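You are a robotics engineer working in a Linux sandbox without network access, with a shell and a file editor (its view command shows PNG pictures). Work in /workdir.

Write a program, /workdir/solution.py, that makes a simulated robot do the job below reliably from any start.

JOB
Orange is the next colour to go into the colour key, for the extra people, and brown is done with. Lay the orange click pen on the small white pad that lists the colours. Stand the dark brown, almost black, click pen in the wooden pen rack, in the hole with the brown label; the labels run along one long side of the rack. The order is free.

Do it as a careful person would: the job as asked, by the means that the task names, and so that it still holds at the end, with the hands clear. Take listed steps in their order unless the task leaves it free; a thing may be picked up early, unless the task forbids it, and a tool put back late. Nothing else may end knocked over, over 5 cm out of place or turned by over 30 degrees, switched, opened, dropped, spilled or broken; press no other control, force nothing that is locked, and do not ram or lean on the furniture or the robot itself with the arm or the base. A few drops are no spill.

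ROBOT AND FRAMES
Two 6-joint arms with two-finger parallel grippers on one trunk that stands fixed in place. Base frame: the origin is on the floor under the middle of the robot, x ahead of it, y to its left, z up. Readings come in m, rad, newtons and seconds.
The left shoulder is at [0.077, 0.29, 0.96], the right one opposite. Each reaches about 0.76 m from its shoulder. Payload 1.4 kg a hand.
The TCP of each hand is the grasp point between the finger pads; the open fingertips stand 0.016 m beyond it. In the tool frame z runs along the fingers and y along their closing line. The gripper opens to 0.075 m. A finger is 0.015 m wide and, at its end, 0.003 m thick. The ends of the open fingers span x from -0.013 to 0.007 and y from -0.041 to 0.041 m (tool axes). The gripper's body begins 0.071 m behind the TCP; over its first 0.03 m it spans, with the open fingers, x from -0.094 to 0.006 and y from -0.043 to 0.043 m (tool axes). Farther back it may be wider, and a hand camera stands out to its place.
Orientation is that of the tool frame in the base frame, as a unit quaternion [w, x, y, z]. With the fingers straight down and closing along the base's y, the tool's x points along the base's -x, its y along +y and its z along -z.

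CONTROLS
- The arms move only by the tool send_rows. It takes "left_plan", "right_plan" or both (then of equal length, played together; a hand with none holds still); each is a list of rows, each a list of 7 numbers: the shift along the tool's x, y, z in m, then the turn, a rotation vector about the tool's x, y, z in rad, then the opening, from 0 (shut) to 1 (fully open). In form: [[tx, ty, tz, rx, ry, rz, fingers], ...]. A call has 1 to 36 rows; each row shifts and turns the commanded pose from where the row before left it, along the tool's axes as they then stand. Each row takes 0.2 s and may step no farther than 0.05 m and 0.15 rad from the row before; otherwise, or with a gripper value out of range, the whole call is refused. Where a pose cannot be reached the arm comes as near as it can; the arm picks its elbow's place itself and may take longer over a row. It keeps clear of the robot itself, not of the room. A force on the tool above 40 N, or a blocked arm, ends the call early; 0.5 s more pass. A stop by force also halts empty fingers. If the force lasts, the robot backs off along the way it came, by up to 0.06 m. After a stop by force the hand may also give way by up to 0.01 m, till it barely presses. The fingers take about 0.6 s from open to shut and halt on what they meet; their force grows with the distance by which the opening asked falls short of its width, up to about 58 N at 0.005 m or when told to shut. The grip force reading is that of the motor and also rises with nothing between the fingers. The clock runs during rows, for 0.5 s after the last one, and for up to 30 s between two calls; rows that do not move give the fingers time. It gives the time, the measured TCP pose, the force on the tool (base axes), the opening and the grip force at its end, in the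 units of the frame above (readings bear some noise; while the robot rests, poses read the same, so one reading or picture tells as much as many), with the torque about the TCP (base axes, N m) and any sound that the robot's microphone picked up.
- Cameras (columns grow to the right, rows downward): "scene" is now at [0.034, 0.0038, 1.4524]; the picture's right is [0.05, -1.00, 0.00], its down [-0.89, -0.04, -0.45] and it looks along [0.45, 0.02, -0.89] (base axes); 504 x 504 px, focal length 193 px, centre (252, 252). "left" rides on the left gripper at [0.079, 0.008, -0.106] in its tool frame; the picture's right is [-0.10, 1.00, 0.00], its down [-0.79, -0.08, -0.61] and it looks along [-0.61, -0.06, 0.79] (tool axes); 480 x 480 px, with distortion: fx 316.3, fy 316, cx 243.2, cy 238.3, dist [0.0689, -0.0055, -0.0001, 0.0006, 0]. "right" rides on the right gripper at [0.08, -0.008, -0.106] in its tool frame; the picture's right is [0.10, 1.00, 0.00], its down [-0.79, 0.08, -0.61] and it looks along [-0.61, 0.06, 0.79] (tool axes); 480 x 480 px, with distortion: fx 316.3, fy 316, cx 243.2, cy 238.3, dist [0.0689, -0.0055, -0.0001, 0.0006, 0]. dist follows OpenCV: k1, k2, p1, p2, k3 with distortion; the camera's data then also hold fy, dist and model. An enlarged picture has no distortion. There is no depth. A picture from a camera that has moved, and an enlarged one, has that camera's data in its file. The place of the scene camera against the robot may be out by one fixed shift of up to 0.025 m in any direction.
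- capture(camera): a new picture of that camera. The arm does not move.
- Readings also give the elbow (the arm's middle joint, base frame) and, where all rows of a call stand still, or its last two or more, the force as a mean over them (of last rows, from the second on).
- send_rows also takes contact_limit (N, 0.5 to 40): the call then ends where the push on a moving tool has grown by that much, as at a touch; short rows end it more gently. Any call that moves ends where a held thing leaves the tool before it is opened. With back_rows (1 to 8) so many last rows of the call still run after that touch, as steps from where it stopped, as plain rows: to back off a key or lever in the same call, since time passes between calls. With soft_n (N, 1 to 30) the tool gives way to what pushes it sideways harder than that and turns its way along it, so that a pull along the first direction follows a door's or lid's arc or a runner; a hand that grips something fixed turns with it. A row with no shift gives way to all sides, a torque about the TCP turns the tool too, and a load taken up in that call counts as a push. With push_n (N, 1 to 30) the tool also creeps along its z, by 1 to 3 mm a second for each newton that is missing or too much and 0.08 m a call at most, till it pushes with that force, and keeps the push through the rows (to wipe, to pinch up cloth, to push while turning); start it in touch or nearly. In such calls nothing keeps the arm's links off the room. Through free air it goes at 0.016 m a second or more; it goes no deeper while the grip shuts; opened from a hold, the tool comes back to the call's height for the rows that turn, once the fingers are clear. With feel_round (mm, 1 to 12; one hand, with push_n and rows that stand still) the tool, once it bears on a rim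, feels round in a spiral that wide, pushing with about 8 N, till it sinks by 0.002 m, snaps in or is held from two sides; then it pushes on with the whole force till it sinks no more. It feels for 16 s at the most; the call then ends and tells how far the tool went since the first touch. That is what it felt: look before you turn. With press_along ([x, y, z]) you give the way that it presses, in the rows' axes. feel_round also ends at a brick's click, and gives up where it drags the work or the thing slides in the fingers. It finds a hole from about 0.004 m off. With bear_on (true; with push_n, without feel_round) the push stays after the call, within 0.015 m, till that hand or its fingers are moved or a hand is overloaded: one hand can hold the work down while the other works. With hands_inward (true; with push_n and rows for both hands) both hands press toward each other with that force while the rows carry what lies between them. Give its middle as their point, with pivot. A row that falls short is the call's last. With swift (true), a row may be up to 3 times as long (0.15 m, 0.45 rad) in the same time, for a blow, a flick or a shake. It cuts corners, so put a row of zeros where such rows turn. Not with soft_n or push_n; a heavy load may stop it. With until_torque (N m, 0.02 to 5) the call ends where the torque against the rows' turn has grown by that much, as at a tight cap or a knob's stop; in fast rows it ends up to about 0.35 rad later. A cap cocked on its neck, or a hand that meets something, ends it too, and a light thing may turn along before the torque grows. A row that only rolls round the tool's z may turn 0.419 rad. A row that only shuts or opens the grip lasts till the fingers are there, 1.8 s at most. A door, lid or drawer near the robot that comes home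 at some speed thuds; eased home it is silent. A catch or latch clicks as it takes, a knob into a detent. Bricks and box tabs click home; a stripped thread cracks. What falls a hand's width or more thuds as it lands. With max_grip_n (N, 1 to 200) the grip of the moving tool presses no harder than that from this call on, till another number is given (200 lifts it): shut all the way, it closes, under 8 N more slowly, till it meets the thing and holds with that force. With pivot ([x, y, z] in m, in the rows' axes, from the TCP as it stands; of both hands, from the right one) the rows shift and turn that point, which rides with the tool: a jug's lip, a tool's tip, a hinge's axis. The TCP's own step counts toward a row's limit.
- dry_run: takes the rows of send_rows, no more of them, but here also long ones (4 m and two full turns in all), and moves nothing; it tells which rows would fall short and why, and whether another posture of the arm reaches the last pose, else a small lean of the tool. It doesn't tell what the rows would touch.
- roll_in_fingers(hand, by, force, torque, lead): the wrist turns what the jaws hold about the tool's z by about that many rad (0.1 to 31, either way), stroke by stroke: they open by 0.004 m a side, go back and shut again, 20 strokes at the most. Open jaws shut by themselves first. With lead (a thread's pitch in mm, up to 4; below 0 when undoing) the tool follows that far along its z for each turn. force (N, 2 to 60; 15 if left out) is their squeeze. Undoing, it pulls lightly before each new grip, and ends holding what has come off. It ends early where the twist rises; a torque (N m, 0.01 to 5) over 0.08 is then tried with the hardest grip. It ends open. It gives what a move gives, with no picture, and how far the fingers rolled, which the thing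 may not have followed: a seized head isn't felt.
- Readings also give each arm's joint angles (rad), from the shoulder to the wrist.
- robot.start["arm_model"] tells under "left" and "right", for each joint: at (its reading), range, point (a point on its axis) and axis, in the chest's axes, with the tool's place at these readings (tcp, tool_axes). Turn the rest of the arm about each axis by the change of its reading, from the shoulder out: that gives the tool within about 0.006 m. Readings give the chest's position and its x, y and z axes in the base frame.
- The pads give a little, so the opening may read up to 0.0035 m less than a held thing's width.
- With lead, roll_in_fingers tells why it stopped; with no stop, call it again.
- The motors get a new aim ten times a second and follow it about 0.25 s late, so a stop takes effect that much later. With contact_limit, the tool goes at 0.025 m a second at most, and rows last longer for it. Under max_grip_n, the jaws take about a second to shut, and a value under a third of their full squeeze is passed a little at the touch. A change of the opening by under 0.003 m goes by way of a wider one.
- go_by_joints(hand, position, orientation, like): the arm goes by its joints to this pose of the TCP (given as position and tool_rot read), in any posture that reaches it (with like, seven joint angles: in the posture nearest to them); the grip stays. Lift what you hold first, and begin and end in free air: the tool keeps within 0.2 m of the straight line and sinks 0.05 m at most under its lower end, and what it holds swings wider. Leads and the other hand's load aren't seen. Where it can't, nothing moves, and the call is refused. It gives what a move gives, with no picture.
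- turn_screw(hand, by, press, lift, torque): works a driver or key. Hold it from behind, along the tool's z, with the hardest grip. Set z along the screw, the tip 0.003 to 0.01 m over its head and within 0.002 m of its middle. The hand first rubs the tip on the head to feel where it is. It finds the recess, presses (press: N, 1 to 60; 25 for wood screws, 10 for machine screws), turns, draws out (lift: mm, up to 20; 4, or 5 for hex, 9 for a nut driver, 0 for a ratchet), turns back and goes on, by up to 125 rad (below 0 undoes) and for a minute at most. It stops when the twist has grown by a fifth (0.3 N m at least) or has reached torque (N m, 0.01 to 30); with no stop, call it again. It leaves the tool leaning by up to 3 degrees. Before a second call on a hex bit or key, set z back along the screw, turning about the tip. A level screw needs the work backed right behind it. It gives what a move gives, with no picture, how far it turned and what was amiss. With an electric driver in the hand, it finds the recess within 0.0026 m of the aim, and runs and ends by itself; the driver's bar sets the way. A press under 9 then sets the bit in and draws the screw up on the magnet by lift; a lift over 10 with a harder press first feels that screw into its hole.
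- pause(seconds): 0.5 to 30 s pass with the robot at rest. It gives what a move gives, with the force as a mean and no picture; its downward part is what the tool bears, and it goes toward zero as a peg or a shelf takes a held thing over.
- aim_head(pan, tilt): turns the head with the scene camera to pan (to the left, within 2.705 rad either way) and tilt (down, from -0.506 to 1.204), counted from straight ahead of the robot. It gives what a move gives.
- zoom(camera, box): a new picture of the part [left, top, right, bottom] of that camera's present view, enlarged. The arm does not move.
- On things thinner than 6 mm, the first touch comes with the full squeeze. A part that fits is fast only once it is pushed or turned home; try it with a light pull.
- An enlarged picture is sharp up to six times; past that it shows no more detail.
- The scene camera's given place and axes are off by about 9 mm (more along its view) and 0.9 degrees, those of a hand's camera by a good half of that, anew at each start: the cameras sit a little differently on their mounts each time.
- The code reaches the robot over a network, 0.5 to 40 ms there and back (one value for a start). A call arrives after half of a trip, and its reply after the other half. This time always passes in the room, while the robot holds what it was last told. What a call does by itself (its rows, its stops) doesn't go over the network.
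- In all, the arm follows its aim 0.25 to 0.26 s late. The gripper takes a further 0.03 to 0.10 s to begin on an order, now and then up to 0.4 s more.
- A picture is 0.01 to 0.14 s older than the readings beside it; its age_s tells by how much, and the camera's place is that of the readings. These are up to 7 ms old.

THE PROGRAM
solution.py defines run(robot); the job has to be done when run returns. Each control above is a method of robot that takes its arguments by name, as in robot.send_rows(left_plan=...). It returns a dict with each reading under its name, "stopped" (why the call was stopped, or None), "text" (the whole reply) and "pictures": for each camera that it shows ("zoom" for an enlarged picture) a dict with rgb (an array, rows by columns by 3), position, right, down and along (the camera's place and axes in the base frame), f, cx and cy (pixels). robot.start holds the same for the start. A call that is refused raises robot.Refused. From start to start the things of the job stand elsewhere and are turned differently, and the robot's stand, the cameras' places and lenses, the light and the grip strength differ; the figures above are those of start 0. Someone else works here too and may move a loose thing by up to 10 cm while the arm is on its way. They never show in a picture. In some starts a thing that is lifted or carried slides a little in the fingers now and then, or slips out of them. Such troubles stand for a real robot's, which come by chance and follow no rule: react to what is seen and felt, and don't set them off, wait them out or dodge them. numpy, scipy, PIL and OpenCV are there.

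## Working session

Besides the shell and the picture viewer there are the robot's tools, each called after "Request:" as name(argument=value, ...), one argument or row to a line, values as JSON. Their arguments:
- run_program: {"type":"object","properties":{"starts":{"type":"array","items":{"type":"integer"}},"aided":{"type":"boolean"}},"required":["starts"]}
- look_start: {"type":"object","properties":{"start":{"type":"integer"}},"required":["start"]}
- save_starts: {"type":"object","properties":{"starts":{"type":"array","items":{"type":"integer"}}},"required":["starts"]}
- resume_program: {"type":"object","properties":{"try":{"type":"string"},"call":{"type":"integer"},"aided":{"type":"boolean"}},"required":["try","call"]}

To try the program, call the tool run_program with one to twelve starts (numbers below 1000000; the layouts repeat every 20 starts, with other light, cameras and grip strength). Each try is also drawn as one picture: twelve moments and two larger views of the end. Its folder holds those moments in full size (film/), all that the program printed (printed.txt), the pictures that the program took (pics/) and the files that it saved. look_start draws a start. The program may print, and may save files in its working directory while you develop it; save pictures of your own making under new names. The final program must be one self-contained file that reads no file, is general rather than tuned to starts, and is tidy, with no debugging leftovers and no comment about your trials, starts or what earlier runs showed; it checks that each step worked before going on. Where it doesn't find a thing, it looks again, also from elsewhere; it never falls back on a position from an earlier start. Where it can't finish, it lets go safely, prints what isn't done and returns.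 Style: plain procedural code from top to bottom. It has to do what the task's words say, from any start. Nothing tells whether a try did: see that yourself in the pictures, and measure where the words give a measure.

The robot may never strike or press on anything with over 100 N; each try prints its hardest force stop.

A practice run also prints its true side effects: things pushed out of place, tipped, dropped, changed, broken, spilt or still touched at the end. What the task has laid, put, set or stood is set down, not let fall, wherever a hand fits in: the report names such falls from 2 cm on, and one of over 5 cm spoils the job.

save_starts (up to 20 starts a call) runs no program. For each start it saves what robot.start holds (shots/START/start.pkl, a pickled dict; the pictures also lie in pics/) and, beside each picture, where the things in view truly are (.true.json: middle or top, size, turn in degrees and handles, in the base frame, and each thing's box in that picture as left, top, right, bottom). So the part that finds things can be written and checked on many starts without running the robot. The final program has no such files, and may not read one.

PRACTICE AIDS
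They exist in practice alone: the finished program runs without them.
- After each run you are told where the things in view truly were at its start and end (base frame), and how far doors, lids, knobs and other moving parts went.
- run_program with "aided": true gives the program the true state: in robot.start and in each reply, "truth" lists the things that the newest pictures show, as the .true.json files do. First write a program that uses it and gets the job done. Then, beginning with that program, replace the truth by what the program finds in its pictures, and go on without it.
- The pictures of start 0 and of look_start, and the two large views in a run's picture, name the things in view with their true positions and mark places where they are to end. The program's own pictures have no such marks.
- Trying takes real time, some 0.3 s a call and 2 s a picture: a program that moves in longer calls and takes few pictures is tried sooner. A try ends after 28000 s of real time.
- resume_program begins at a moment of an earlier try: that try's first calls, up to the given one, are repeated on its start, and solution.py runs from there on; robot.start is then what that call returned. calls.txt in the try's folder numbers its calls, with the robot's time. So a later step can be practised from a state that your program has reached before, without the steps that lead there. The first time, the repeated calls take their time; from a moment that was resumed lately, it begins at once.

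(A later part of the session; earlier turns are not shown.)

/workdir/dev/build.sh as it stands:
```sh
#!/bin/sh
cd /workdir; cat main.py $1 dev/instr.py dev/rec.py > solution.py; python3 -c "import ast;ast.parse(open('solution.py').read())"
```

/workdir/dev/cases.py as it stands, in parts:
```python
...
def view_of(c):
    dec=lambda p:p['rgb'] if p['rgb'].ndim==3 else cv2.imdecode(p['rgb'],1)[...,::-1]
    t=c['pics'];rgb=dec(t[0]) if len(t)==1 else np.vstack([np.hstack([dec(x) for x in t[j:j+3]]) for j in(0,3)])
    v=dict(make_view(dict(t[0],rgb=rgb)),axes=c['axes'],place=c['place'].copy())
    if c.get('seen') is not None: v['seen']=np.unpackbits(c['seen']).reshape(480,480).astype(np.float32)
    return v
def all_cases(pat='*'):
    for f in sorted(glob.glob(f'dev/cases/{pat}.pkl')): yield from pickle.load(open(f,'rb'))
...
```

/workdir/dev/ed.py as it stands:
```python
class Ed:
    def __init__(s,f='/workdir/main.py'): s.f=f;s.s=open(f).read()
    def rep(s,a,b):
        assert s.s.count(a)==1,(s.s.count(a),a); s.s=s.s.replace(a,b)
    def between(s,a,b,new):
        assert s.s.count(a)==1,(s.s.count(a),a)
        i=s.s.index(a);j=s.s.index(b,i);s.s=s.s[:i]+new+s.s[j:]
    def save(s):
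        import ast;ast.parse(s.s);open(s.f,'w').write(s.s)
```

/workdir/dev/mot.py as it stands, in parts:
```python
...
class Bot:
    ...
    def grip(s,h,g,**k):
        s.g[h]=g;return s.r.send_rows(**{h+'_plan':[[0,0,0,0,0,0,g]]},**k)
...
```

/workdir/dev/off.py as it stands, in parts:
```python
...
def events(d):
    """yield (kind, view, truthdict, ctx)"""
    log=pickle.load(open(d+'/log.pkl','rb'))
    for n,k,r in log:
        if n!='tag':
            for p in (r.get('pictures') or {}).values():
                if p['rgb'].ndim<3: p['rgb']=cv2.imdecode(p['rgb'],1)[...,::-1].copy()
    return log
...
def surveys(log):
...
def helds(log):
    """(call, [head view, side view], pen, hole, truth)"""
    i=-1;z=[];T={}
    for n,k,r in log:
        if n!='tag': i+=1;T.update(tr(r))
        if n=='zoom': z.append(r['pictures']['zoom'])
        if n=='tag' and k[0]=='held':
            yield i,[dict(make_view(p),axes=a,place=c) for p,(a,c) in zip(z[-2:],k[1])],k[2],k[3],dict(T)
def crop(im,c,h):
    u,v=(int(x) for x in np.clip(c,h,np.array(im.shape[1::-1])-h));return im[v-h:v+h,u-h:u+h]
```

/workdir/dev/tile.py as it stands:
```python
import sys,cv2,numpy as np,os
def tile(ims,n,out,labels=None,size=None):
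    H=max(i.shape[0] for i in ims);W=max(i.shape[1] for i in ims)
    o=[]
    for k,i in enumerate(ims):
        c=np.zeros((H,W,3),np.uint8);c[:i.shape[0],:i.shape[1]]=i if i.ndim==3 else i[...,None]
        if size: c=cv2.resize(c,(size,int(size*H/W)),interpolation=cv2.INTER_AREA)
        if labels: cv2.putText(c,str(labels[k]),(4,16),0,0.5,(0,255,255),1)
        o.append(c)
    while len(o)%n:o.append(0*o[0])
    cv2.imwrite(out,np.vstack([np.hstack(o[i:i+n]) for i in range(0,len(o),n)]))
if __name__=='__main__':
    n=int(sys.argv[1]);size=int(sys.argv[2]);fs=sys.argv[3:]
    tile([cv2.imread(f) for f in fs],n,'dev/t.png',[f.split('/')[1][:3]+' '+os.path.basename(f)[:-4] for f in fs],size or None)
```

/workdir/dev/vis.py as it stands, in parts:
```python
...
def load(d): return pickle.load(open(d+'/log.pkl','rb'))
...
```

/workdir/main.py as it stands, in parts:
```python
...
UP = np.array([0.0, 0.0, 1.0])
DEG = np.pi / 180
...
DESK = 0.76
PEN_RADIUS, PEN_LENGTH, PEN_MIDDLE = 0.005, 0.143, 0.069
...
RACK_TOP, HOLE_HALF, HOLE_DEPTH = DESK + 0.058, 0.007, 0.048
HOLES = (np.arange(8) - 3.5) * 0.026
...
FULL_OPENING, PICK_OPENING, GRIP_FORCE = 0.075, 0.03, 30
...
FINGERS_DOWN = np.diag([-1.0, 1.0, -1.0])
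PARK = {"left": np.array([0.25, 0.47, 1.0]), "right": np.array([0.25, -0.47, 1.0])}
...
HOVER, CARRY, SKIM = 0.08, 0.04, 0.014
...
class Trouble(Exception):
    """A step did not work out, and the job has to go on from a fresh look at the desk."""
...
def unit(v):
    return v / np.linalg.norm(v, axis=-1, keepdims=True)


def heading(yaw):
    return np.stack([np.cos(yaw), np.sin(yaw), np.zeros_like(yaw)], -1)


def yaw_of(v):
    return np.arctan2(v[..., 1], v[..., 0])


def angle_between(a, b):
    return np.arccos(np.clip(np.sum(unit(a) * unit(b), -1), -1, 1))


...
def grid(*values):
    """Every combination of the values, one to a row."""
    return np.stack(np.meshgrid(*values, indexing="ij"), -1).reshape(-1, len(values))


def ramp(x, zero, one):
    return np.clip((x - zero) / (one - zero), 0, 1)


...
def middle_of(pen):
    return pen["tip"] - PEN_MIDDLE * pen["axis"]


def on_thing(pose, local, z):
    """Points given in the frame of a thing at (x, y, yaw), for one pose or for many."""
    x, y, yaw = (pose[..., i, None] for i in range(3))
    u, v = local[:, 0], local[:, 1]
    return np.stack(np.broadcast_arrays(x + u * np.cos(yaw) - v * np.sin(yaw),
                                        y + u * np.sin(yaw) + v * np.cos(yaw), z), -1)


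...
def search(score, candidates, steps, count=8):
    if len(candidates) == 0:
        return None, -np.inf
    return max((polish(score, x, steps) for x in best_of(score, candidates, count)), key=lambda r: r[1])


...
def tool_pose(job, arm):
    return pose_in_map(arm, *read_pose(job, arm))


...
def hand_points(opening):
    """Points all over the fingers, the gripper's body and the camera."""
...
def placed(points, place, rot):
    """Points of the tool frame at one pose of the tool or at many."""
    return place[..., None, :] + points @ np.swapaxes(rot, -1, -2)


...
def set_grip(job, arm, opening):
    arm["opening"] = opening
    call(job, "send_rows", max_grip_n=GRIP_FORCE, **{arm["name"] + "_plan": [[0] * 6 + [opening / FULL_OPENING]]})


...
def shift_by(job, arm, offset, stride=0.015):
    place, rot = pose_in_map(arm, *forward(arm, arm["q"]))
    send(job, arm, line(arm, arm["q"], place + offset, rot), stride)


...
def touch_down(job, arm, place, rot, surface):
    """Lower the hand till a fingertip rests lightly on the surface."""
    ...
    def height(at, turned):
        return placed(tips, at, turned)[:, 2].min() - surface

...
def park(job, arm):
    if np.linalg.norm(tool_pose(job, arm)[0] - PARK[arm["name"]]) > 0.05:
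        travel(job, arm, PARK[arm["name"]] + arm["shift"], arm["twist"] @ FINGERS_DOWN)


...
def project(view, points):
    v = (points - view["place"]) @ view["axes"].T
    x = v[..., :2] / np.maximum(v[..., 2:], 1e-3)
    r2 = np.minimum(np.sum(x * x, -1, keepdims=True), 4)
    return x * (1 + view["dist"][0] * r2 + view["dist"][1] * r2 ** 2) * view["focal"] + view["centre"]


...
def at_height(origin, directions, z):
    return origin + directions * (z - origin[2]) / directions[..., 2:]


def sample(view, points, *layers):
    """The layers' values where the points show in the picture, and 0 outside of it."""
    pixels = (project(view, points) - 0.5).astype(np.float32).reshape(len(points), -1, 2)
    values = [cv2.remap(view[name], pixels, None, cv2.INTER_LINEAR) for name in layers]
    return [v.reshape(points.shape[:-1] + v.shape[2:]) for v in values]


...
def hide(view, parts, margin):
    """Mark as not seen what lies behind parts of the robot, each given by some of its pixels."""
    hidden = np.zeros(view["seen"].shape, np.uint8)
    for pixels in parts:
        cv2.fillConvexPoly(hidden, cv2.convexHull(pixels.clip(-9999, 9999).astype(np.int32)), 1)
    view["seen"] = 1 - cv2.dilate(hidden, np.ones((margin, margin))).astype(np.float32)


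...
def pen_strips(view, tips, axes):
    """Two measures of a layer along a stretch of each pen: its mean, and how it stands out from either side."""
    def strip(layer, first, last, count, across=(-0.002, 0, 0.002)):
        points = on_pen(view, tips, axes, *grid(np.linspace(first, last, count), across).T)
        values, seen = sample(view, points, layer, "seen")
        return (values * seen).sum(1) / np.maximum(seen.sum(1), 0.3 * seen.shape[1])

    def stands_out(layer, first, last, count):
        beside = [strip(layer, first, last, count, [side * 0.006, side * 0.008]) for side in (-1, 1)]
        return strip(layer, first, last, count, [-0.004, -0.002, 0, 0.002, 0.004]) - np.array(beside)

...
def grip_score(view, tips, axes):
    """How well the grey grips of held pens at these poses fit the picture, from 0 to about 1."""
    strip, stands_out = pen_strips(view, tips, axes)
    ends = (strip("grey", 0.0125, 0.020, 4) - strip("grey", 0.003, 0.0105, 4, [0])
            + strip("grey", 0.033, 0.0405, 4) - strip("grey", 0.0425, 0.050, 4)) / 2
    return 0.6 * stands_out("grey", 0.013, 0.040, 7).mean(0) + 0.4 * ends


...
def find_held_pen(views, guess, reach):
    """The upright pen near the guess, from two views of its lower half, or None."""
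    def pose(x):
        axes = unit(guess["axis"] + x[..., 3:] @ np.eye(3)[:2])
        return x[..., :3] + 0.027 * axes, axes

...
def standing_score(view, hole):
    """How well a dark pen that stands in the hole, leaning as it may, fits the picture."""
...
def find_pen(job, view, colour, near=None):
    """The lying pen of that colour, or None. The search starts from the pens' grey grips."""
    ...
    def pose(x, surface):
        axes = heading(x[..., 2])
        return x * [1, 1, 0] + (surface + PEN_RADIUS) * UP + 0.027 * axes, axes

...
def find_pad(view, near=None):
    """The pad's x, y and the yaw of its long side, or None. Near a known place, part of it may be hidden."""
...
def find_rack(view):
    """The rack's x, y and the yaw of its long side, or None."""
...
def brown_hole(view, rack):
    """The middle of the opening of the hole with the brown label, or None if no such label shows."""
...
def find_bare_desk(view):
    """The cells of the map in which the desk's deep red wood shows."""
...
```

```bash
cd /workdir; cat > /tmp/e1.py <<'EOF'
from ed import Ed
e=Ed()
e.rep('''            "white": ramp(tint''','''            "slate": ramp(tint, 0.40, 0.22) * ramp(top, 110, 80),
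            "white": ramp(tint''')
e.rep('''    ends = (strip("grey", 0.0125, 0.020, 4) - strip("grey", 0.003, 0.0105, 4, [0])
            + strip("grey", 0.033, 0.0405, 4) - strip("grey", 0.0425, 0.050, 4)) / 2
    return 0.6 * stands_out("grey", 0.013''','''    ends = (strip("slate", 0.0125, 0.020, 4) - strip("slate", 0.003, 0.0105, 4, [0])
            + strip("slate", 0.033, 0.0405, 4) - strip("slate", 0.0425, 0.050, 4)) / 2
    return 0.6 * stands_out("slate", 0.013''')
e.rep('''    brown = (r > 0.15) & (r < 0.7) & (g > 0.42 * r) & (g < 0.8 * r) & (b < 0.72 * r)
    labelled = np.sum((g > r) | (b > r)) >= 2
    return on_thing(rack, grid(HOLES[brown], [0]), RACK_TOP)[0] if labelled and brown.sum() == 1 else None
''','''    brown = (r > 0.15) & (r < 0.55) & (g > 0.38 * r) & (g < 0.8 * r) & (b < 0.65 * r)
    if np.sum((g > r) | (b > r)) < 2 or not brown.any():
        return None
    return on_thing(rack, grid(HOLES[brown], [0]), RACK_TOP)[r[brown].argmin()]
''')
e.save()
EOF
dev/py /tmp/e1.py; cat > dev/evalh.py <<'EOF'
from off import *
import glob
rng=np.random.default_rng(0)
for d in sorted(glob.glob('runs/'+sys.argv[1])):
    if not glob.glob(d+'/log.pkl'): continue
    log=events(d);E=[];G=[]
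    for i,vs,pen,hole,T in list(helds(log))[:8]:
        if 'brown rack hole' not in T: continue
        t=T['brown click pen'];c=np.array(t['centre'])-np.r_[T['brown rack hole']['top'][:2],RACK_TOP]
        p=find_held_pen(vs,{'tip':pen['tip']+rng.normal(0,0.004,3),'axis':unit(pen['axis']+rng.normal(0,0.03,3))},0.015)
        if p is None: E.append([np.nan]*4);continue
        E.append(np.r_[(p['tip']-0.067*p['axis']-hole-c)*1000,angle_between(p['axis'],-UP)/DEG-(90-abs(t['tilt']) if abs(t['tilt'])>45 else abs(t['tilt']))]);G.append([grip_score(v,p['tip'][None],p['axis'][None])[0] for v in vs])
    if E: print(d[5:],len(E),'mean',np.mean(E,0).round(1),'sd',np.std(E,0).round(1),'g',np.min(G,0).round(2))
EOF
dev/py dev/evalh.py '01[24]*'
```

```text
012_start2 4 mean [-0.5 -0.7  0.3 -0.1] sd [0.3 0.5 0.3 0.2] g [0.84 0.87]
012_start4 4 mean [ 0.5 -0.7  0.5  2.3] sd [0.2 0.7 0.3 1. ] g [0.81 0.88]
012_start5 3 mean [ 0.2 -1.2  1.4  1.6] sd [0.4 0.1 0.3 0.2] g [0.86 0.77]
014_start0 3 mean [-0.2 -1.1  0.6  2.6] sd [0.2 0.7 0.2 1. ] g [0.83 0.81]
014_start1 4 mean [-0.3 -0.2  0.6  0.1] sd [0.7 0.3 0.4 0.7] g [0.87 0.87]
014_start6 4 mean [-0.8 -0.   0.4  3.8] sd [0.3 0.6 0.4 6.3] g [0.8  0.89]
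014_start7 8 mean [ 0.  -0.7  0.  -0.3] sd [0.4 0.7 0.5 1.3] g [0.8 0.8]
014_start8 4 mean [-0.1 -1.3  1.4  0.8] sd [0.3 0.4 0.5 2.3] g [0.82 0.78]
014_start9 3 mean [-0.3  0.2  0.5  1.9] sd [0.3 0.8 0.6 0.7] g [0.86 0.9 ]
```

```bash
cd /workdir; cat > /tmp/e1.py <<'EOF'
from ed import Ed
e=Ed()
e.rep('FULL_OPENING, PICK_OPENING, GRIP_FORCE = 0.075, 0.03, 30','FULL_OPENING, PICK_OPENING, FIRM_GRIP, LOOSE_GRIP = 0.075, 0.03, 30, 5')
e.rep('def set_grip(job, arm, opening):','def set_grip(job, arm, opening, force=FIRM_GRIP):')
e.rep('max_grip_n=GRIP_FORCE','max_grip_n=force')
e.rep('''rests lightly on the surface."""''','''rests lightly on the surface, and tell whether it got there."""''')
e.between('''    if height(*tool_pose(job, arm)) > 0.006:''','def park(','''    gap = height(*tool_pose(job, arm))
    if 0.0008 < gap < 0.006:
        shift_by(job, arm, -min(gap + 0.0005, 0.003) * UP)
    return gap < 0.006


''')
e.rep('''    touch_down(job, arm, place, rot, pen["tip"][2] - PEN_RADIUS)
''','''    if not touch_down(job, arm, place, rot, pen["tip"][2] - PEN_RADIUS):
        shift_by(job, arm, CARRY * UP)
        raise Trouble("something is in the fingers' way")
''')
e.rep('''    """Lower the pen from just above the goal, and let go once it rests there."""''','''    """Lower the pen and let go once it rests at the goal. One that hangs askew levels out in a loose grip."""''')
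e.rep('''    touch_down(job, arm, place, rot, goal["tip"][2] - PEN_RADIUS)
''','''    surface = goal["tip"][2] - PEN_RADIUS
    if not touch_down(job, arm, place, rot, surface):
        set_grip(job, arm, 0, LOOSE_GRIP)
        if not touch_down(job, arm, place, rot, surface):
            set_grip(job, arm, 0)
            shift_by(job, arm, CARRY * UP)
            raise Trouble("something is under the pen")
''')
e.rep('0.002 < height < 0.014 and','0.002 < height < 0.016 and')
e.rep('*pose(0.008), tolerance','*pose(0.01), tolerance')
e.save()
EOF
dev/py /tmp/e1.py; cat > /tmp/w.py <<'EOF'
from off import *
import glob
for d in sorted(glob.glob('runs/01[24]*'))[1:]:
    S=list(surveys(events(d)));o=''
    for i,v,T,k in (S[0],S[-1]):
        hs=on_thing(k[3],grid(HOLES,[0]),RACK_TOP);j=np.linalg.norm(hs-k[4],axis=1).argmin()
        sc=np.array([standing_score(v,h) for h in hs]);o+=' | %.2f others max %.2f'%(sc[j],np.delete(sc,j).max())
    print(d[5:],o)
EOF
dev/py /tmp/w.py
```

```text
012_start2  | 0.29 others max 0.29 | 0.52 others max 0.30
012_start4  | 0.30 others max 0.31 | 0.46 others max 0.31
012_start5  | 0.28 others max 0.28 | 0.51 others max 0.31
014_start0  | 0.26 others max 0.26 | 0.45 others max 0.26
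014_start1  | 0.31 others max 0.29 | 0.47 others max 0.30
014_start6  | 0.28 others max 0.29 | 0.44 others max 0.29
014_start7  | 0.26 others max 0.29 | 0.29 others max 0.30
014_start8  | 0.29 others max 0.30 | 0.40 others max 0.29
014_start9  | 0.30 others max 0.29 | 0.52 others max 0.29
```

```bash
cd /workdir; cat > /tmp/e1.py <<'EOF'
from ed import Ed
e=Ed()
e.between('def standing_score(view, hole):','def surface_at','''def standing_score(view, hole):
    """How much darker than both its sides a pen would be that stands in the hole, leaning as it may."""
    def score(x):
        axes = unit(x @ np.eye(3)[:2] - UP)
        tips = hole + HOLE_DEPTH * (0.75 * axes - 0.25 * UP)
        return -pen_strips(view, tips, axes)[1]("light", 0.050, 0.100, 14).max(0)

    return search(score, grid(*[np.arange(-0.22, 0.23, 0.01)] * 2), [0.004, 0.004], count=3)[1]


''')
e.save()
EOF
dev/py /tmp/e1.py; dev/py /tmp/w.py
```

```text
012_start2  | 0.79 others max 0.80 | 0.97 others max 0.78
012_start4  | 0.81 others max 0.83 | 0.97 others max 0.79
012_start5  | 0.75 others max 0.79 | 0.73 others max 0.77
014_start0  | 0.61 others max 0.68 | 0.79 others max 0.67
014_start1  | 0.80 others max 0.80 | 0.87 others max 0.81
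014_start6  | 0.75 others max 0.76 | 0.92 others max 0.75
014_start7  | 0.68 others max 0.71 | 0.67 others max 0.70
014_start8  | 0.79 others max 0.79 | 0.90 others max 0.79
014_start9  | 0.87 others max 0.82 | 1.15 others max 0.82
```

```bash
cd /workdir; cat > /tmp/v.py <<'EOF'
from off import *
import glob
ims=[];keep=[]
for d in sorted(glob.glob('runs/01[24]*'))[1:]:
    S=list(surveys(events(d)))
    for i,v,T,k in (S[0],S[-1]): keep.append((d,{n:v[n] for n in ('rgb','axes','place','focal','centre','dist')},k[3],k[4]))
    i,v,T,k=S[-1]
    ims.append(cv2.resize(crop(np.clip(v['rgb']*1.3,0,255).astype(np.uint8)[...,::-1],project(v,k[4]+0.04*UP),55),(300,300),interpolation=cv2.INTER_CUBIC))
tile(ims,5,'dev/t.png');pickle.dump(keep,open('/tmp/st.pkl','wb'))
EOF
dev/py /tmp/v.py
```

```text
(no output)
```

View /workdir/dev/t.png

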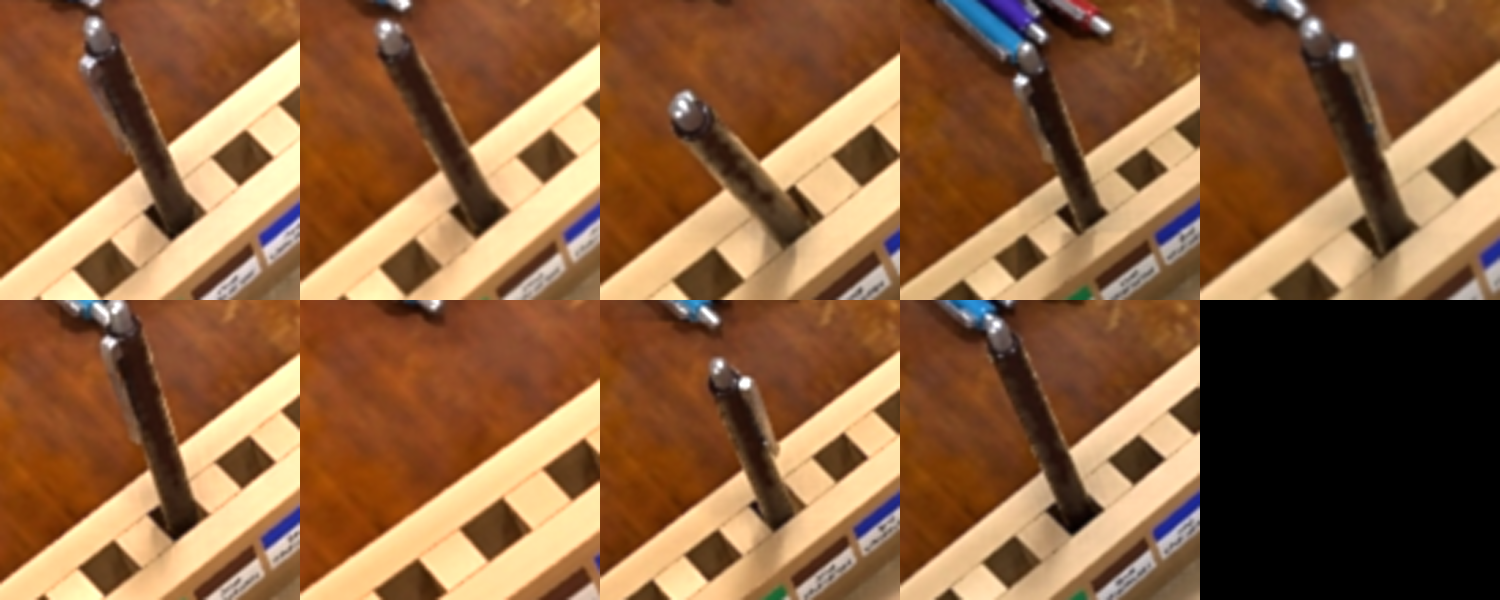

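```bash
cd /workdir; cat > /tmp/e1.py <<'EOF'
from ed import Ed
e=Ed()
e.between('def standing_score(view, hole):','def surface_at','''def standing_score(view, hole):
    """How much darker the rim behind a hole is than the rest of it, as where a pen stands in front."""
    turn = np.arange(-180, 180, 4) * DEG
    rim = hole + 0.0135 * heading(yaw_of(hole - view["place"]) + turn)
    light, seen = sample(view, rim, "light", "seen")
    return (np.median(light) - np.percentile(light[np.abs(turn) < 40 * DEG], 25)) * seen.min()


''')
e.save()
EOF
dev/py /tmp/e1.py; cat > /tmp/w.py <<'EOF'
from off import *
for d,v,rack,hole in pickle.load(open('/tmp/st.pkl','rb')):
    v['light']=np.log(v['rgb'].sum(-1)+20);v['seen']=np.ones_like(v['light'])
    hs=on_thing(rack,grid(HOLES,[0]),RACK_TOP);j=np.linalg.norm(hs-hole,axis=1).argmin()
    sc=np.array([standing_score(v,h) for h in hs]);print('%.2f/%.2f'%(sc[j],np.delete(sc,j).max()),end=' ')
EOF
dev/py /tmp/w.py
cat > dev/evalc.py <<'EOF'
"""detection under extra colour casts / gains"""
from cases import *
o=main.search;res=[]
def spy(*a,**k): res.append(o(*a,**k));return res[-1]
main.search=spy
mv=main.make_view
import cases
for pat,gain in eval(sys.argv[1]):
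    cases.make_view=lambda p:mv(dict(p,rgb=np.clip(p['rgb']*np.array(gain),0,255)))
    C=list(all_cases(pat));out=f'{pat} {gain}'
    c=C[0];v=view_of(c);job={'pad':c['pad']}
    hide(v,[project(v,placed(hand_points(FULL_OPENING),PARK[h],FINGERS_DOWN)) for h in PARK],61)
    def pen(v,col,t,near):
        p=find_pen(job,v,col,near);return ' %s%.2f%s'%(col[0],res[-1][1],'' if p is not None and np.linalg.norm(p['tip']-t['tip'])<0.012 else '!!')
    for col,t in c['pens'].items(): out+=pen(v,col,t,None)
    p=find_pad(v);out+=' pad%.2f'%res[-1][1];r=find_rack(v);h=None if r is None else brown_hole(v,r)
    out+=' hole'+('NONE' if h is None else '%.0f'%(np.linalg.norm(h-c['hole'])*1000))+' bare%.2f |'%find_bare_desk(v).mean()
    for c in C[1:]:
        if c['kind']!='look': continue
        v=view_of(c)
        for col,t in c['pens'].items():
            if t['z']<0.7665 and v['place'][2]<0.92 and np.linalg.norm((middle_of(t)-at_height(v['place'],v['axes'][2]-0.2*v['axes'][1],DESK))[:2])<0.06: out+=pen(v,col,t,middle_of(t))
        if c['pens']['orange']['z']>0.78 and np.linalg.norm(c['pens']['orange']['tip'][:2]-c['pad'][:2])<0.1: find_pad(v,c['pad']);out+=' p%.2f'%res[-1][1]
    print(out[:230],flush=True)
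EOF
dev/py dev/cases.py; echo; (dev/py dev/evalc.py "[('014_start7',(1,1,1)),('014_start7',(1.06,1,.95)),('014_start6',(1.06,1,.95)),('014_start6',(.75,.75,.75))]" > /tmp/a.txt & dev/py dev/evalc.py "[('014_start1',(1,1,1)),('014_start1',(.94,1,1.06)),('014_start9',(.94,1,1.06)),('012_start4',(1.25,1.25,1.25))]" > /tmp/b.txt; wait); cat /tmp/a.txt /tmp/b.txt
```

```text
0.02/0.05 1.28/0.04 0.02/0.05 1.30/0.04 0.02/0.05 1.11/0.03 0.02/0.09 1.41/0.03 0.02/0.04 1.34/0.04 0.01/0.05 1.44/0.03 0.02/0.05 0.02/0.05 0.02/0.05 1.32/0.04 0.02/0.05 1.45/0.03 
014_start7 (1, 1, 1) o0.62 b0.77 pad1.00 hole0 bare0.50 | o0.57 p0.36 p0.31 b0.69 b0.82 b0.79 b0.76 b0.76 b0.78 b0.76 b0.78 b0.79
014_start7 (1.06, 1, 0.95) o0.55 b0.73 pad-0.03 hole0 bare0.55 | o0.56 p0.34 p0.29 b0.68 b0.83 b0.80 b0.74 b0.75 b0.76 b0.73 b0.77 b0.79
014_start6 (1.06, 1, 0.95) o0.67 b0.77 pad0.82 hole0 bare0.55 | o0.41 p0.37 b0.66 b0.61
014_start6 (0.75, 0.75, 0.75) o0.69 b0.78 pad1.00 hole0 bare0.54 | o0.41 p0.60 b0.74 b0.74
014_start1 (1, 1, 1) o0.76 b0.76 pad0.99 hole0 bare0.50 | o0.63 p0.65 p0.73 b0.78 b0.76
014_start1 (0.94, 1, 1.06) o0.64 b0.56 pad0.57 hole0 bare0.50 | o0.56 p-0.05 p0.15 b0.80 b0.68
014_start9 (0.94, 1, 1.06) o0.54 b0.44!! pad0.05 hole0 bare0.54 | o0.43 p0.75 p0.80 b0.71
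012_start4 (1.25, 1.25, 1.25) o0.67 b0.76 pad0.99 hole0 bare0.55 | o0.71 p0.53 b0.76 b0.76
```

```bash
cd /workdir; cat > /tmp/e1.py <<'EOF'
from ed import Ed
e=Ed()
e.rep('"white": ramp(tint, 0.2, 0.12) * ramp(top, 120, 160)','"white": ramp(tint, 0.27, 0.19) * ramp(top, 95, 130)')
e.rep('standing_score(view, job["hole"]) > 0.35','standing_score(view, job["hole"]) > 0.5')
e.save()
EOF
dev/py /tmp/e1.py; (dev/py dev/evalc.py "[('014_start7',(1,1,1)),('014_start7',(1.06,1,.95)),('014_start6',(1,1,1)),('014_start0',(1,1,1))]" > /tmp/a.txt & dev/py dev/evalc.py "[('014_start1',(.94,1,1.06)),('014_start9',(1,1,1)),('014_start9',(.97,1,1.03)),('012_start2',(1,1,1))]" > /tmp/b.txt; wait); cat /tmp/a.txt /tmp/b.txt; dev/build.sh
```

```text
014_start7 (1, 1, 1) o0.62 b0.77 pad1.00 hole0 bare0.50 | o0.57 p0.56 p0.51 b0.69 b0.82 b0.79 b0.76 b0.76 b0.78 b0.76 b0.78 b0.79
014_start7 (1.06, 1, 0.95) o0.55 b0.73 pad1.00 hole0 bare0.55 | o0.56 p0.55 p0.51 b0.68 b0.83 b0.80 b0.74 b0.75 b0.76 b0.73 b0.77 b0.79
014_start6 (1, 1, 1) o0.69 b0.78 pad0.97 hole0 bare0.54 | o0.42 p0.71 b0.74 b0.73
014_start0 (1, 1, 1) o0.74 b0.78 pad0.84 hole0 bare0.48 | o0.73 p0.81 p0.66 b0.82 b0.71
014_start1 (0.94, 1, 1.06) o0.64 b0.56 pad0.90 hole0 bare0.50 | o0.56 p0.65 p0.72 b0.80 b0.68
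014_start9 (1, 1, 1) o0.61 b0.72 pad0.83 hole0 bare0.54 | o0.45 p0.68 p0.71 b0.77
014_start9 (0.97, 1, 1.03) o0.57 b0.62 pad0.79 hole0 bare0.54 | o0.44 p0.66 p0.69 b0.76
012_start2 (1, 1, 1) o0.69 b0.71 pad0.62 hole0 bare0.55 | o0.60 p0.48 p0.48 b0.75 b0.77
```

Request:
run_program(
  starts=[7,10,11,12,13,14],
  aided=true,
)

```text
start 7: the program ran to its end; ended at 281 s after 108 calls; force stops 0; side effects: none; picture: runs/015_start7/film.png
truly, at the start (base frame, m): orange click pen middle [0.417, 0.031, 0.765], turned 70.0 degrees; color key pad middle [0.563, -0.081, 0.763], turned 157.0 degrees; brown click pen middle [0.34, 0.054, 0.765], turned -131.0 degrees; brown rack hole top [0.377, 0.246, 0.77], turned -45.0 degrees; pen rack middle [0.368, 0.255, 0.789], turned -45.0 degrees; brown pen clip middle [0.369, 0.088, 0.772], turned to -0.0 degrees (shut 0.0, open 9.0); brown pen button middle [0.382, 0.102, 0.765], slid to -0.0 (shut 0.0, open 0.008); orange pen button middle [0.395, -0.029, 0.765], slid to -0.0 (shut 0.0, open 0.008); orange pen clip middle [0.402, -0.011, 0.772], turned to -0.0 degrees (shut 0.0, open 9.0); red pen button middle [0.503, 0.275, 0.765], slid to -0.0 (shut 0.0, open 0.008); teal pen clip middle [0.495, 0.32, 0.769], turned to -0.0 degrees (shut 0.0, open 9.0); lime green pen button middle [0.539, 0.156, 0.765], slid to -0.0 (shut 0.0, open 0.008); green pen button middle [0.532, 0.27, 0.765], slid to 0.0035 (shut 0.0, open 0.008); blue pen button middle [0.551, 0.169, 0.765], slid to 0.0035 (shut 0.0, open 0.008); green pen clip middle [0.547, 0.278, 0.769], turned to -0.0 degrees (shut 0.0, open 9.0); blue pen clip middle [0.56, 0.155, 0.769], turned to -0.0 degrees (shut 0.0, open 9.0)
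truly, at the end (base frame, m): orange click pen middle [0.563, -0.079, 0.772], turned 67.0 degrees; color key pad middle [0.562, -0.081, 0.763], turned 157.0 degrees; brown click pen middle [0.378, 0.249, 0.837], turned -121.0 degrees; brown rack hole top [0.377, 0.246, 0.77], turned -45.0 degrees; notepad middle [0.311, 0.531, 0.763], turned -48.0 degrees; yellow pencil middle [0.229, 0.604, 0.763], turned 48.0 degrees; brown pen clip middle [0.379, 0.245, 0.882], turned to -0.0 degrees (shut 0.0, open 9.0); coaster middle [0.403, 0.417, 0.763], turned -45.0 degrees; pen rack middle [0.368, 0.255, 0.789], turned -45.0 degrees; teal pen button middle [0.487, 0.302, 0.765], slid to -0.0 (shut 0.0, open 0.008); purple pen button middle [0.5, 0.3, 0.765], slid to -0.0 (shut 0.0, open 0.008); teal click pen middle [0.529, 0.349, 0.765], turned 49.0 degrees; purple pen clip middle [0.517, 0.309, 0.769], turned to -0.0 degrees (shut 0.0, open 9.0); red pen clip middle [0.512, 0.293, 0.771], turned to -0.0 degrees (shut 0.0, open 9.0); purple click pen middle [0.543, 0.347, 0.765], turned 48.0 degrees; red pen button middle [0.503, 0.275, 0.765], slid to -0.0 (shut 0.0, open 0.008)
truly, parts that move: brown pen clip turns from 0 (shut) to 9 (open) degrees: -0 at the start, -0 to -0 on the way, -0 at the end; brown pen button slides from 0 (shut) to 8 (open) mm: -0 at the start, -0 to -0 on the way, -0 at the end; orange pen button slides from 0 (shut) to 8 (open) mm: -0 at the start, -0 to -0 on the way, -0 at the end; orange pen clip turns from 0 (shut) to 9 (open) degrees: -0 at the start, -0 to -0 on the way, -0 at the end; red pen button slides from 0 (shut) to 8 (open) mm: -0 at the start, -0 to -0 on the way, -0 at the end; teal pen clip turns from 0 (shut) to 9 (open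) degrees: -0 at the start, -0 to -0 on the way, -0 at the end; lime green pen button slides from 0 (shut) to 8 (open) mm: -0 at the start, -0 to -0 on the way, -0 at the end; green pen button slides from 0 (shut) to 8 (open) mm: 3.5 at the start, 3.5 to 3.5 on the way, 3.5 at the end

start 10: the program ran to its end; ended at 293 s after 108 calls; force stops 0; side effects: none; picture: runs/015_start10/film.png
truly, at the start (base frame, m): orange click pen middle [0.356, -0.014, 0.765], turned -101.0 degrees; color key pad middle [0.482, -0.103, 0.763], turned 120.0 degrees; brown click pen middle [0.308, 0.067, 0.765], turned -107.0 degrees; brown rack hole top [0.342, 0.21, 0.77], turned -45.0 degrees; pen rack middle [0.332, 0.219, 0.789], turned -45.0 degrees; brown pen button middle [0.327, 0.128, 0.765], slid to -0.0 (shut 0.0, open 0.008); brown pen clip middle [0.321, 0.11, 0.772], turned to -0.0 degrees (shut 0.0, open 9.0); teal pen button middle [0.451, 0.266, 0.765], slid to -0.0 (shut 0.0, open 0.008); red pen button middle [0.468, 0.24, 0.765], slid to -0.0 (shut 0.0, open 0.008); teal pen clip middle [0.459, 0.285, 0.769], turned to -0.0 degrees (shut 0.0, open 9.0); purple pen button middle [0.465, 0.264, 0.765], slid to -0.0 (shut 0.0, open 0.008); red pen clip middle [0.477, 0.257, 0.771], turned to -0.0 degrees (shut 0.0, open 9.0); purple pen clip middle [0.482, 0.274, 0.769], turned to -0.0 degrees (shut 0.0, open 9.0); green pen button middle [0.497, 0.235, 0.765], slid to 0.0035 (shut 0.0, open 0.008); orange pen button middle [0.367, 0.049, 0.765], slid to -0.0 (shut 0.0, open 0.008); coaster middle [0.368, 0.382, 0.763], turned -45.0 degrees
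truly, at the end (base frame, m): orange click pen middle [0.482, -0.103, 0.772], turned -150.0 degrees; color key pad middle [0.482, -0.103, 0.763], turned 120.0 degrees; brown click pen middle [0.345, 0.211, 0.837], turned -158.0 degrees; brown rack hole top [0.342, 0.21, 0.77], turned -45.0 degrees; notepad middle [0.276, 0.495, 0.763], turned -48.0 degrees; yellow pencil middle [0.194, 0.568, 0.763], turned 48.0 degrees; coaster middle [0.368, 0.382, 0.763], turned -45.0 degrees; pen rack middle [0.332, 0.219, 0.789], turned -45.0 degrees; teal pen clip middle [0.459, 0.285, 0.769], turned to -0.0 degrees (shut 0.0, open 9.0); teal pen button middle [0.451, 0.266, 0.765], slid to -0.0 (shut 0.0, open 0.008); teal click pen middle [0.494, 0.314, 0.765], turned 49.0 degrees; purple pen button middle [0.465, 0.264, 0.765], slid to -0.0 (shut 0.0, open 0.008); purple pen clip middle [0.482, 0.274, 0.769], turned to -0.0 degrees (shut 0.0, open 9.0); purple click pen middle [0.508, 0.311, 0.765], turned 48.0 degrees; red pen clip middle [0.477, 0.257, 0.771], turned to -0.0 degrees (shut 0.0, open 9.0); red click pen middle [0.507, 0.29, 0.765], turned 52.0 degrees
truly, parts that move: brown pen button slides from 0 (shut) to 8 (open) mm: -0 at the start, -0 to -0 on the way, -0 at the end; brown pen clip turns from 0 (shut) to 9 (open) degrees: -0 at the start, -0 to -0 on the way, -0 at the end; teal pen button slides from 0 (shut) to 8 (open) mm: -0 at the start, -0 to -0 on the way, -0 at the end; red pen button slides from 0 (shut) to 8 (open) mm: -0 at the start, -0 to -0 on the way, -0 at the end; teal pen clip turns from 0 (shut) to 9 (open) degrees: -0 at the start, -0 to -0 on the way, -0 at the end; purple pen button slides from 0 (shut) to 8 (open) mm: -0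 at the start, -0 to -0 on the way, -0 at the end; red pen clip turns from 0 (shut) to 9 (open) degrees: -0 at the start, -0 to -0 on the way, -0 at the end; purple pen clip turns from 0 (shut) to 9 (open) degrees: -0 at the start, -0 to -0 on the way, -0 at the end

start 11: the program ran to its end; ended at 276 s after 105 calls; force stops 0; side effects: none; picture: runs/015_start11/film.png
truly, at the start (base frame, m): orange click pen middle [0.499, -0.102, 0.765], turned -4.0 degrees; color key pad middle [0.653, -0.224, 0.763], turned -82.0 degrees; brown click pen middle [0.316, 0.01, 0.765], turned -21.0 degrees; brown rack hole top [0.377, 0.104, 0.77], turned -45.0 degrees; pen rack middle [0.368, 0.113, 0.789], turned -45.0 degrees; brown pen clip middle [0.274, 0.026, 0.772], turned to -0.0 degrees (shut 0.0, open 9.0); brown pen button middle [0.256, 0.033, 0.765], slid to -0.0 (shut 0.0, open 0.008); teal pen button middle [0.487, 0.16, 0.765], slid to -0.0 (shut 0.0, open 0.008); coaster middle [0.403, 0.276, 0.763], turned -45.0 degrees; teal pen clip middle [0.495, 0.179, 0.769], turned to -0.0 degrees (shut 0.0, open 9.0); purple pen button middle [0.5, 0.158, 0.765], slid to -0.0 (shut 0.0, open 0.008); red pen button middle [0.503, 0.134, 0.765], slid to -0.0 (shut 0.0, open 0.008); red pen clip middle [0.512, 0.151, 0.771], turned to -0.0 degrees (shut 0.0, open 9.0); purple pen clip middle [0.518, 0.168, 0.769], turned to -0.0 degrees (shut 0.0, open 9.0); orange pen button middle [0.436, -0.097, 0.765], slid to -0.0 (shut 0.0, open 0.008); green pen button middle [0.532, 0.128, 0.765], slid to 0.0035 (shut 0.0, open 0.008)
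truly, at the end (base frame, m): orange click pen middle [0.651, -0.225, 0.772], turned 7.0 degrees; color key pad middle [0.653, -0.224, 0.763], turned -82.0 degrees; brown click pen middle [0.379, 0.106, 0.837], turned -134.0 degrees; brown rack hole top [0.377, 0.104, 0.77], turned -45.0 degrees; yellow pencil middle [0.229, 0.462, 0.763], turned 48.0 degrees; notepad middle [0.311, 0.389, 0.763], turned -48.0 degrees; coaster middle [0.403, 0.276, 0.763], turned -45.0 degrees; pen rack middle [0.368, 0.113, 0.789], turned -45.0 degrees; teal pen clip middle [0.495, 0.179, 0.769], turned to -0.0 degrees (shut 0.0, open 9.0); teal click pen middle [0.529, 0.208, 0.765], turned 49.0 degrees; teal pen button middle [0.487, 0.16, 0.765], slid to -0.0 (shut 0.0, open 0.008)
truly, parts that move: brown pen clip turns from 0 (shut) to 9 (open) degrees: -0 at the start, -0 to -0 on the way, -0 at the end; brown pen button slides from 0 (shut) to 8 (open) mm: -0 at the start, -0 to -0 on the way, -0 at the end; teal pen button slides from 0 (shut) to 8 (open) mm: -0 at the start, -0 to -0 on the way, -0 at the end; teal pen clip turns from 0 (shut) to 9 (open) degrees: -0 at the start, -0 to -0 on the way, -0 at the end; purple pen button slides from 0 (shut) to 8 (open) mm: -0 at the start, -0 to -0 on the way, -0 at the end; red pen button slides from 0 (shut) to 8 (open) mm: -0 at the start, -0 to -0 on the way, -0 at the end; red pen clip turns from 0 (shut) to 9 (open) degrees: -0 at the start, -0 to -0 on the way, -0 at the end; purple pen clip turns from 0 (shut) to 9 (open) degrees: -0 at the start, -0 to -0 on the way, -0 at the end

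start 12: the program ran to its end; ended at 305 s after 123 calls; force stops 0; side effects: none; picture: runs/015_start12/film.png
truly, at the start (base frame, m): orange click pen middle [0.447, -0.189, 0.765], turned 5.0 degrees; color key pad middle [0.64, -0.355, 0.763], turned 49.0 degrees; brown click pen middle [0.352, -0.086, 0.765], turned -48.0 degrees; brown rack hole top [0.377, 0.104, 0.77], turned -45.0 degrees; pen rack middle [0.368, 0.113, 0.789], turned -45.0 degrees; brown pen button middle [0.309, -0.039, 0.765], slid to -0.0 (shut 0.0, open 0.008); brown pen clip middle [0.322, -0.053, 0.772], turned to -0.0 degrees (shut 0.0, open 9.0); orange pen button middle [0.384, -0.195, 0.765], slid to -0.0 (shut 0.0, open 0.008); orange pen clip middle [0.403, -0.193, 0.772], turned to -0.0 degrees (shut 0.0, open 9.0); teal pen button middle [0.487, 0.16, 0.765], slid to -0.0 (shut 0.0, open 0.008); red pen button middle [0.503, 0.134, 0.765], slid to -0.0 (shut 0.0, open 0.008); purple pen button middle [0.5, 0.158, 0.765], slid to -0.0 (shut 0.0, open 0.008); red pen clip middle [0.512, 0.151, 0.771], turned to -0.0 degrees (shut 0.0, open 9.0); coaster middle [0.403, 0.276, 0.763], turned -45.0 degrees; lime green pen button middle [0.539, 0.015, 0.765], slid to -0.0 (shut 0.0, open 0.008); purple pen clip middle [0.518, 0.168, 0.769], turned to -0.0 degrees (shut 0.0, open 9.0)
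truly, at the end (base frame, m): orange click pen middle [0.64, -0.357, 0.772], turned -41.0 degrees; color key pad middle [0.639, -0.357, 0.763], turned 49.0 degrees; brown click pen middle [0.373, 0.103, 0.837], turned -18.0 degrees; brown rack hole top [0.376, 0.103, 0.77], turned -46.0 degrees; yellow pencil middle [0.229, 0.462, 0.763], turned 48.0 degrees; notepad middle [0.311, 0.389, 0.763], turned -48.0 degrees; coaster middle [0.403, 0.276, 0.763], turned -45.0 degrees; brown pen clip middle [0.366, 0.107, 0.882], turned to -0.0 degrees (shut 0.0, open 9.0); pen rack middle [0.367, 0.112, 0.789], turned -46.0 degrees; left table drawer middle [0.283, 0.184, 0.67], slid to 0.0 (shut 0.0, open 0.3); teal pen clip middle [0.495, 0.179, 0.769], turned to -0.0 degrees (shut 0.0, open 9.0); teal click pen middle [0.529, 0.208, 0.765], turned 49.0 degrees
truly, parts that move: brown pen button slides from 0 (shut) to 8 (open) mm: -0 at the start, -0 to -0 on the way, -0 at the end; brown pen clip turns from 0 (shut) to 9 (open) degrees: -0 at the start, -0 to -0 on the way, -0 at the end; orange pen button slides from 0 (shut) to 8 (open) mm: -0 at the start, -0 to -0 on the way, -0 at the end; orange pen clip turns from 0 (shut) to 9 (open) degrees: -0 at the start, -0 to -0 on the way, -0 at the end; teal pen button slides from 0 (shut) to 8 (open) mm: -0 at the start, -0 to -0 on the way, -0 at the end; red pen button slides from 0 (shut) to 8 (open) mm: -0 at the start, -0 to -0 on the way, -0 at the end; purple pen button slides from 0 (shut) to 8 (open) mm: -0 at the start, -0 to -0 on the way, -0 at the end; red pen clip turns from 0 (shut) to 9 (open) degrees: -0 at the start, -0 to -0 on the way, -0 at the end
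Looking again, as the brown label is not where it was.

start 13: the program ran to its end; ended at 540 s after 143 calls; force stops 0; side effects: none; picture: runs/015_start13/film.png
truly, at the start (base frame, m): orange click pen middle [0.381, -0.134, 0.765], turned 124.0 degrees; color key pad middle [0.644, -0.278, 0.763], turned 108.0 degrees; brown click pen middle [0.336, -0.156, 0.765], turned -42.0 degrees; brown rack hole top [0.377, 0.104, 0.77], turned -45.0 degrees; pen rack middle [0.368, 0.113, 0.789], turned -45.0 degrees; brown pen clip middle [0.303, -0.127, 0.772], turned to -0.0 degrees (shut 0.0, open 9.0); orange pen clip middle [0.407, -0.171, 0.772], turned to -0.0 degrees (shut 0.0, open 9.0); brown pen button middle [0.289, -0.114, 0.765], slid to -0.0 (shut 0.0, open 0.008); orange pen button middle [0.417, -0.187, 0.765], slid to -0.0 (shut 0.0, open 0.008); red pen button middle [0.503, 0.134, 0.765], slid to -0.0 (shut 0.0, open 0.008); lime green pen button middle [0.539, 0.015, 0.765], slid to -0.0 (shut 0.0, open 0.008); green pen button middle [0.532, 0.128, 0.765], slid to 0.0035 (shut 0.0, open 0.008); blue pen button middle [0.551, 0.028, 0.765], slid to 0.0035 (shut 0.0, open 0.008); coaster middle [0.403, 0.276, 0.763], turned -45.0 degrees; blue pen clip middle [0.56, 0.013, 0.769], turned to -0.0 degrees (shut 0.0, open 9.0); lime green pen clip middle [0.559, 0.01, 0.765], turned to -0.0 degrees (shut 0.0, open 9.0)
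truly, at the end (base frame, m): orange click pen middle [0.641, -0.284, 0.772], turned -163.0 degrees; color key pad middle [0.644, -0.278, 0.763], turned 108.0 degrees; brown click pen middle [0.336, -0.156, 0.765], turned -42.0 degrees; brown rack hole top [0.377, 0.104, 0.77], turned -45.0 degrees; yellow pencil middle [0.229, 0.462, 0.763], turned 48.0 degrees; eraser middle [0.156, 0.481, 0.766], turned 35.0 degrees; notepad middle [0.311, 0.389, 0.763], turned -48.0 degrees; coaster middle [0.403, 0.276, 0.763], turned -45.0 degrees; brown pen clip middle [0.303, -0.127, 0.772], turned to -0.0 degrees (shut 0.0, open 9.0); brown pen button middle [0.289, -0.114, 0.765], slid to -0.0 (shut 0.0, open 0.008); pen rack middle [0.368, 0.113, 0.789], turned -45.0 degrees; left table drawer middle [0.283, 0.184, 0.67], slid to 0.0 (shut 0.0, open 0.3); teal pen clip middle [0.495, 0.179, 0.769], turned to -0.0 degrees (shut 0.0, open 9.0); teal click pen middle [0.529, 0.208, 0.765], turned 49.0 degrees; teal pen button middle [0.487, 0.16, 0.765], slid to -0.0 (shut 0.0, open 0.008)
truly, parts that move: brown pen clip turns from 0 (shut) to 9 (open) degrees: -0 at the start, -0 to -0 on the way, -0 at the end; orange pen clip turns from 0 (shut) to 9 (open) degrees: -0 at the start, -0 to -0 on the way, -0 at the end; brown pen button slides from 0 (shut) to 8 (open) mm: -0 at the start, -0 to -0 on the way, -0 at the end; orange pen button slides from 0 (shut) to 8 (open) mm: -0 at the start, -0 to -0 on the way, -0 at the end; red pen button slides from 0 (shut) to 8 (open) mm: -0 at the start, -0 to -0 on the way, -0 at the end; lime green pen button slides from 0 (shut) to 8 (open) mm: -0 at the start, -0 to -0 on the way, -0 at the end; green pen button slides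 from 0 (shut) to 8 (open) mm: 3.5 at the start, 3.5 to 3.5 on the way, 3.5 at the end; blue pen button slides from 0 (shut) to 8 (open) mm: 3.5 at the start, 3.5 to 3.5 on the way, 3.5 at the end
Looking again, as the brown pen is not where it was.
Looking again, as the brown pen is not where it was.
Looking again, as the brown pen is not where it was.
Looking again, as the brown pen is not where it was.
Looking again, as the brown pen is not where it was.
Looking again, as the brown pen is not where it was.
Looking again, as the brown pen is not where it was.
Looking again, as the brown pen is not where it was.
Not done: the brown pen is not in its place.

start 14: the program ran to its end; ended at 266 s after 104 calls; force stops 0; side effects: none; picture: runs/015_start14/film.png
truly, at the start (base frame, m): orange click pen middle [0.418, 0.037, 0.765], turned 139.0 degrees; color key pad middle [0.576, -0.137, 0.763], turned -81.0 degrees; brown click pen middle [0.36, -0.133, 0.765], turned -12.0 degrees; brown rack hole top [0.306, 0.175, 0.77], turned -45.0 degrees; pen rack middle [0.297, 0.184, 0.789], turned -45.0 degrees; brown pen clip middle [0.316, -0.124, 0.772], turned to -0.0 degrees (shut 0.0, open 9.0); brown pen button middle [0.298, -0.12, 0.765], slid to -0.0 (shut 0.0, open 0.008); red pen button middle [0.433, 0.204, 0.765], slid to -0.0 (shut 0.0, open 0.008); teal pen button middle [0.416, 0.231, 0.765], slid to -0.0 (shut 0.0, open 0.008); red pen clip middle [0.442, 0.222, 0.771], turned to -0.0 degrees (shut 0.0, open 9.0); purple pen button middle [0.429, 0.229, 0.765], slid to -0.0 (shut 0.0, open 0.008); lime green pen button middle [0.468, 0.085, 0.765], slid to -0.0 (shut 0.0, open 0.008); teal pen clip middle [0.424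, 0.249, 0.769], turned to -0.0 degrees (shut 0.0, open 9.0); green pen button middle [0.462, 0.199, 0.765], slid to 0.0035 (shut 0.0, open 0.008); blue pen button middle [0.481, 0.099, 0.765], slid to 0.0035 (shut 0.0, open 0.008); orange pen clip middle [0.452, 0.007, 0.772], turned to -0.0 degrees (shut 0.0, open 9.0)
truly, at the end (base frame, m): orange click pen middle [0.578, -0.135, 0.772], turned 10.0 degrees; color key pad middle [0.576, -0.139, 0.763], turned -81.0 degrees; brown click pen middle [0.31, 0.176, 0.837], turned -147.0 degrees; brown rack hole top [0.306, 0.175, 0.77], turned -45.0 degrees; notepad middle [0.241, 0.46, 0.763], turned -48.0 degrees; yellow pencil middle [0.158, 0.533, 0.763], turned 48.0 degrees; coaster middle [0.332, 0.346, 0.763], turned -45.0 degrees; brown pen button middle [0.316, 0.18, 0.9], slid to -0.0 (shut 0.0, open 0.008); pen rack middle [0.297, 0.184, 0.789], turned -45.0 degrees; teal pen clip middle [0.424, 0.249, 0.769], turned to -0.0 degrees (shut 0.0, open 9.0); teal click pen middle [0.458, 0.279, 0.765], turned 49.0 degrees; teal pen button middle [0.416, 0.231, 0.765], slid to -0.0 (shut 0.0, open 0.008); purple click pen middle [0.472, 0.276, 0.765], turned 48.0 degrees; purple pen button middle [0.429, 0.229, 0.765], slid to -0.0 (shut 0.0, open 0.008); purple pen clip middle [0.447, 0.239, 0.769], turned to -0.0 degrees (shut 0.0, open 9.0); red pen clip middle [0.442, 0.222, 0.771], turned to -0.0 degrees (shut 0.0, open 9.0)
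truly, parts that move: brown pen clip turns from 0 (shut) to 9 (open) degrees: -0 at the start, -0 to -0 on the way, -0 at the end; brown pen button slides from 0 (shut) to 8 (open) mm: -0 at the start, -0 to -0 on the way, -0 at the end; red pen button slides from 0 (shut) to 8 (open) mm: -0 at the start, -0 to -0 on the way, -0 at the end; teal pen button slides from 0 (shut) to 8 (open) mm: -0 at the start, -0 to -0 on the way, -0 at the end; red pen clip turns from 0 (shut) to 9 (open) degrees: -0 at the start, -0 to -0 on the way, -0 at the end; purple pen button slides from 0 (shut) to 8 (open) mm: -0 at the start, -0 to -0 on the way, -0 at the end; lime green pen button slides from 0 (shut) to 8 (open) mm: -0 at the start, -0 to -0 on the way, -0 at the end; teal pen clip turns from 0 (shut) to 9 (open) degrees: -0 at the start, -0 to -0 on the way, -0 at the end
```

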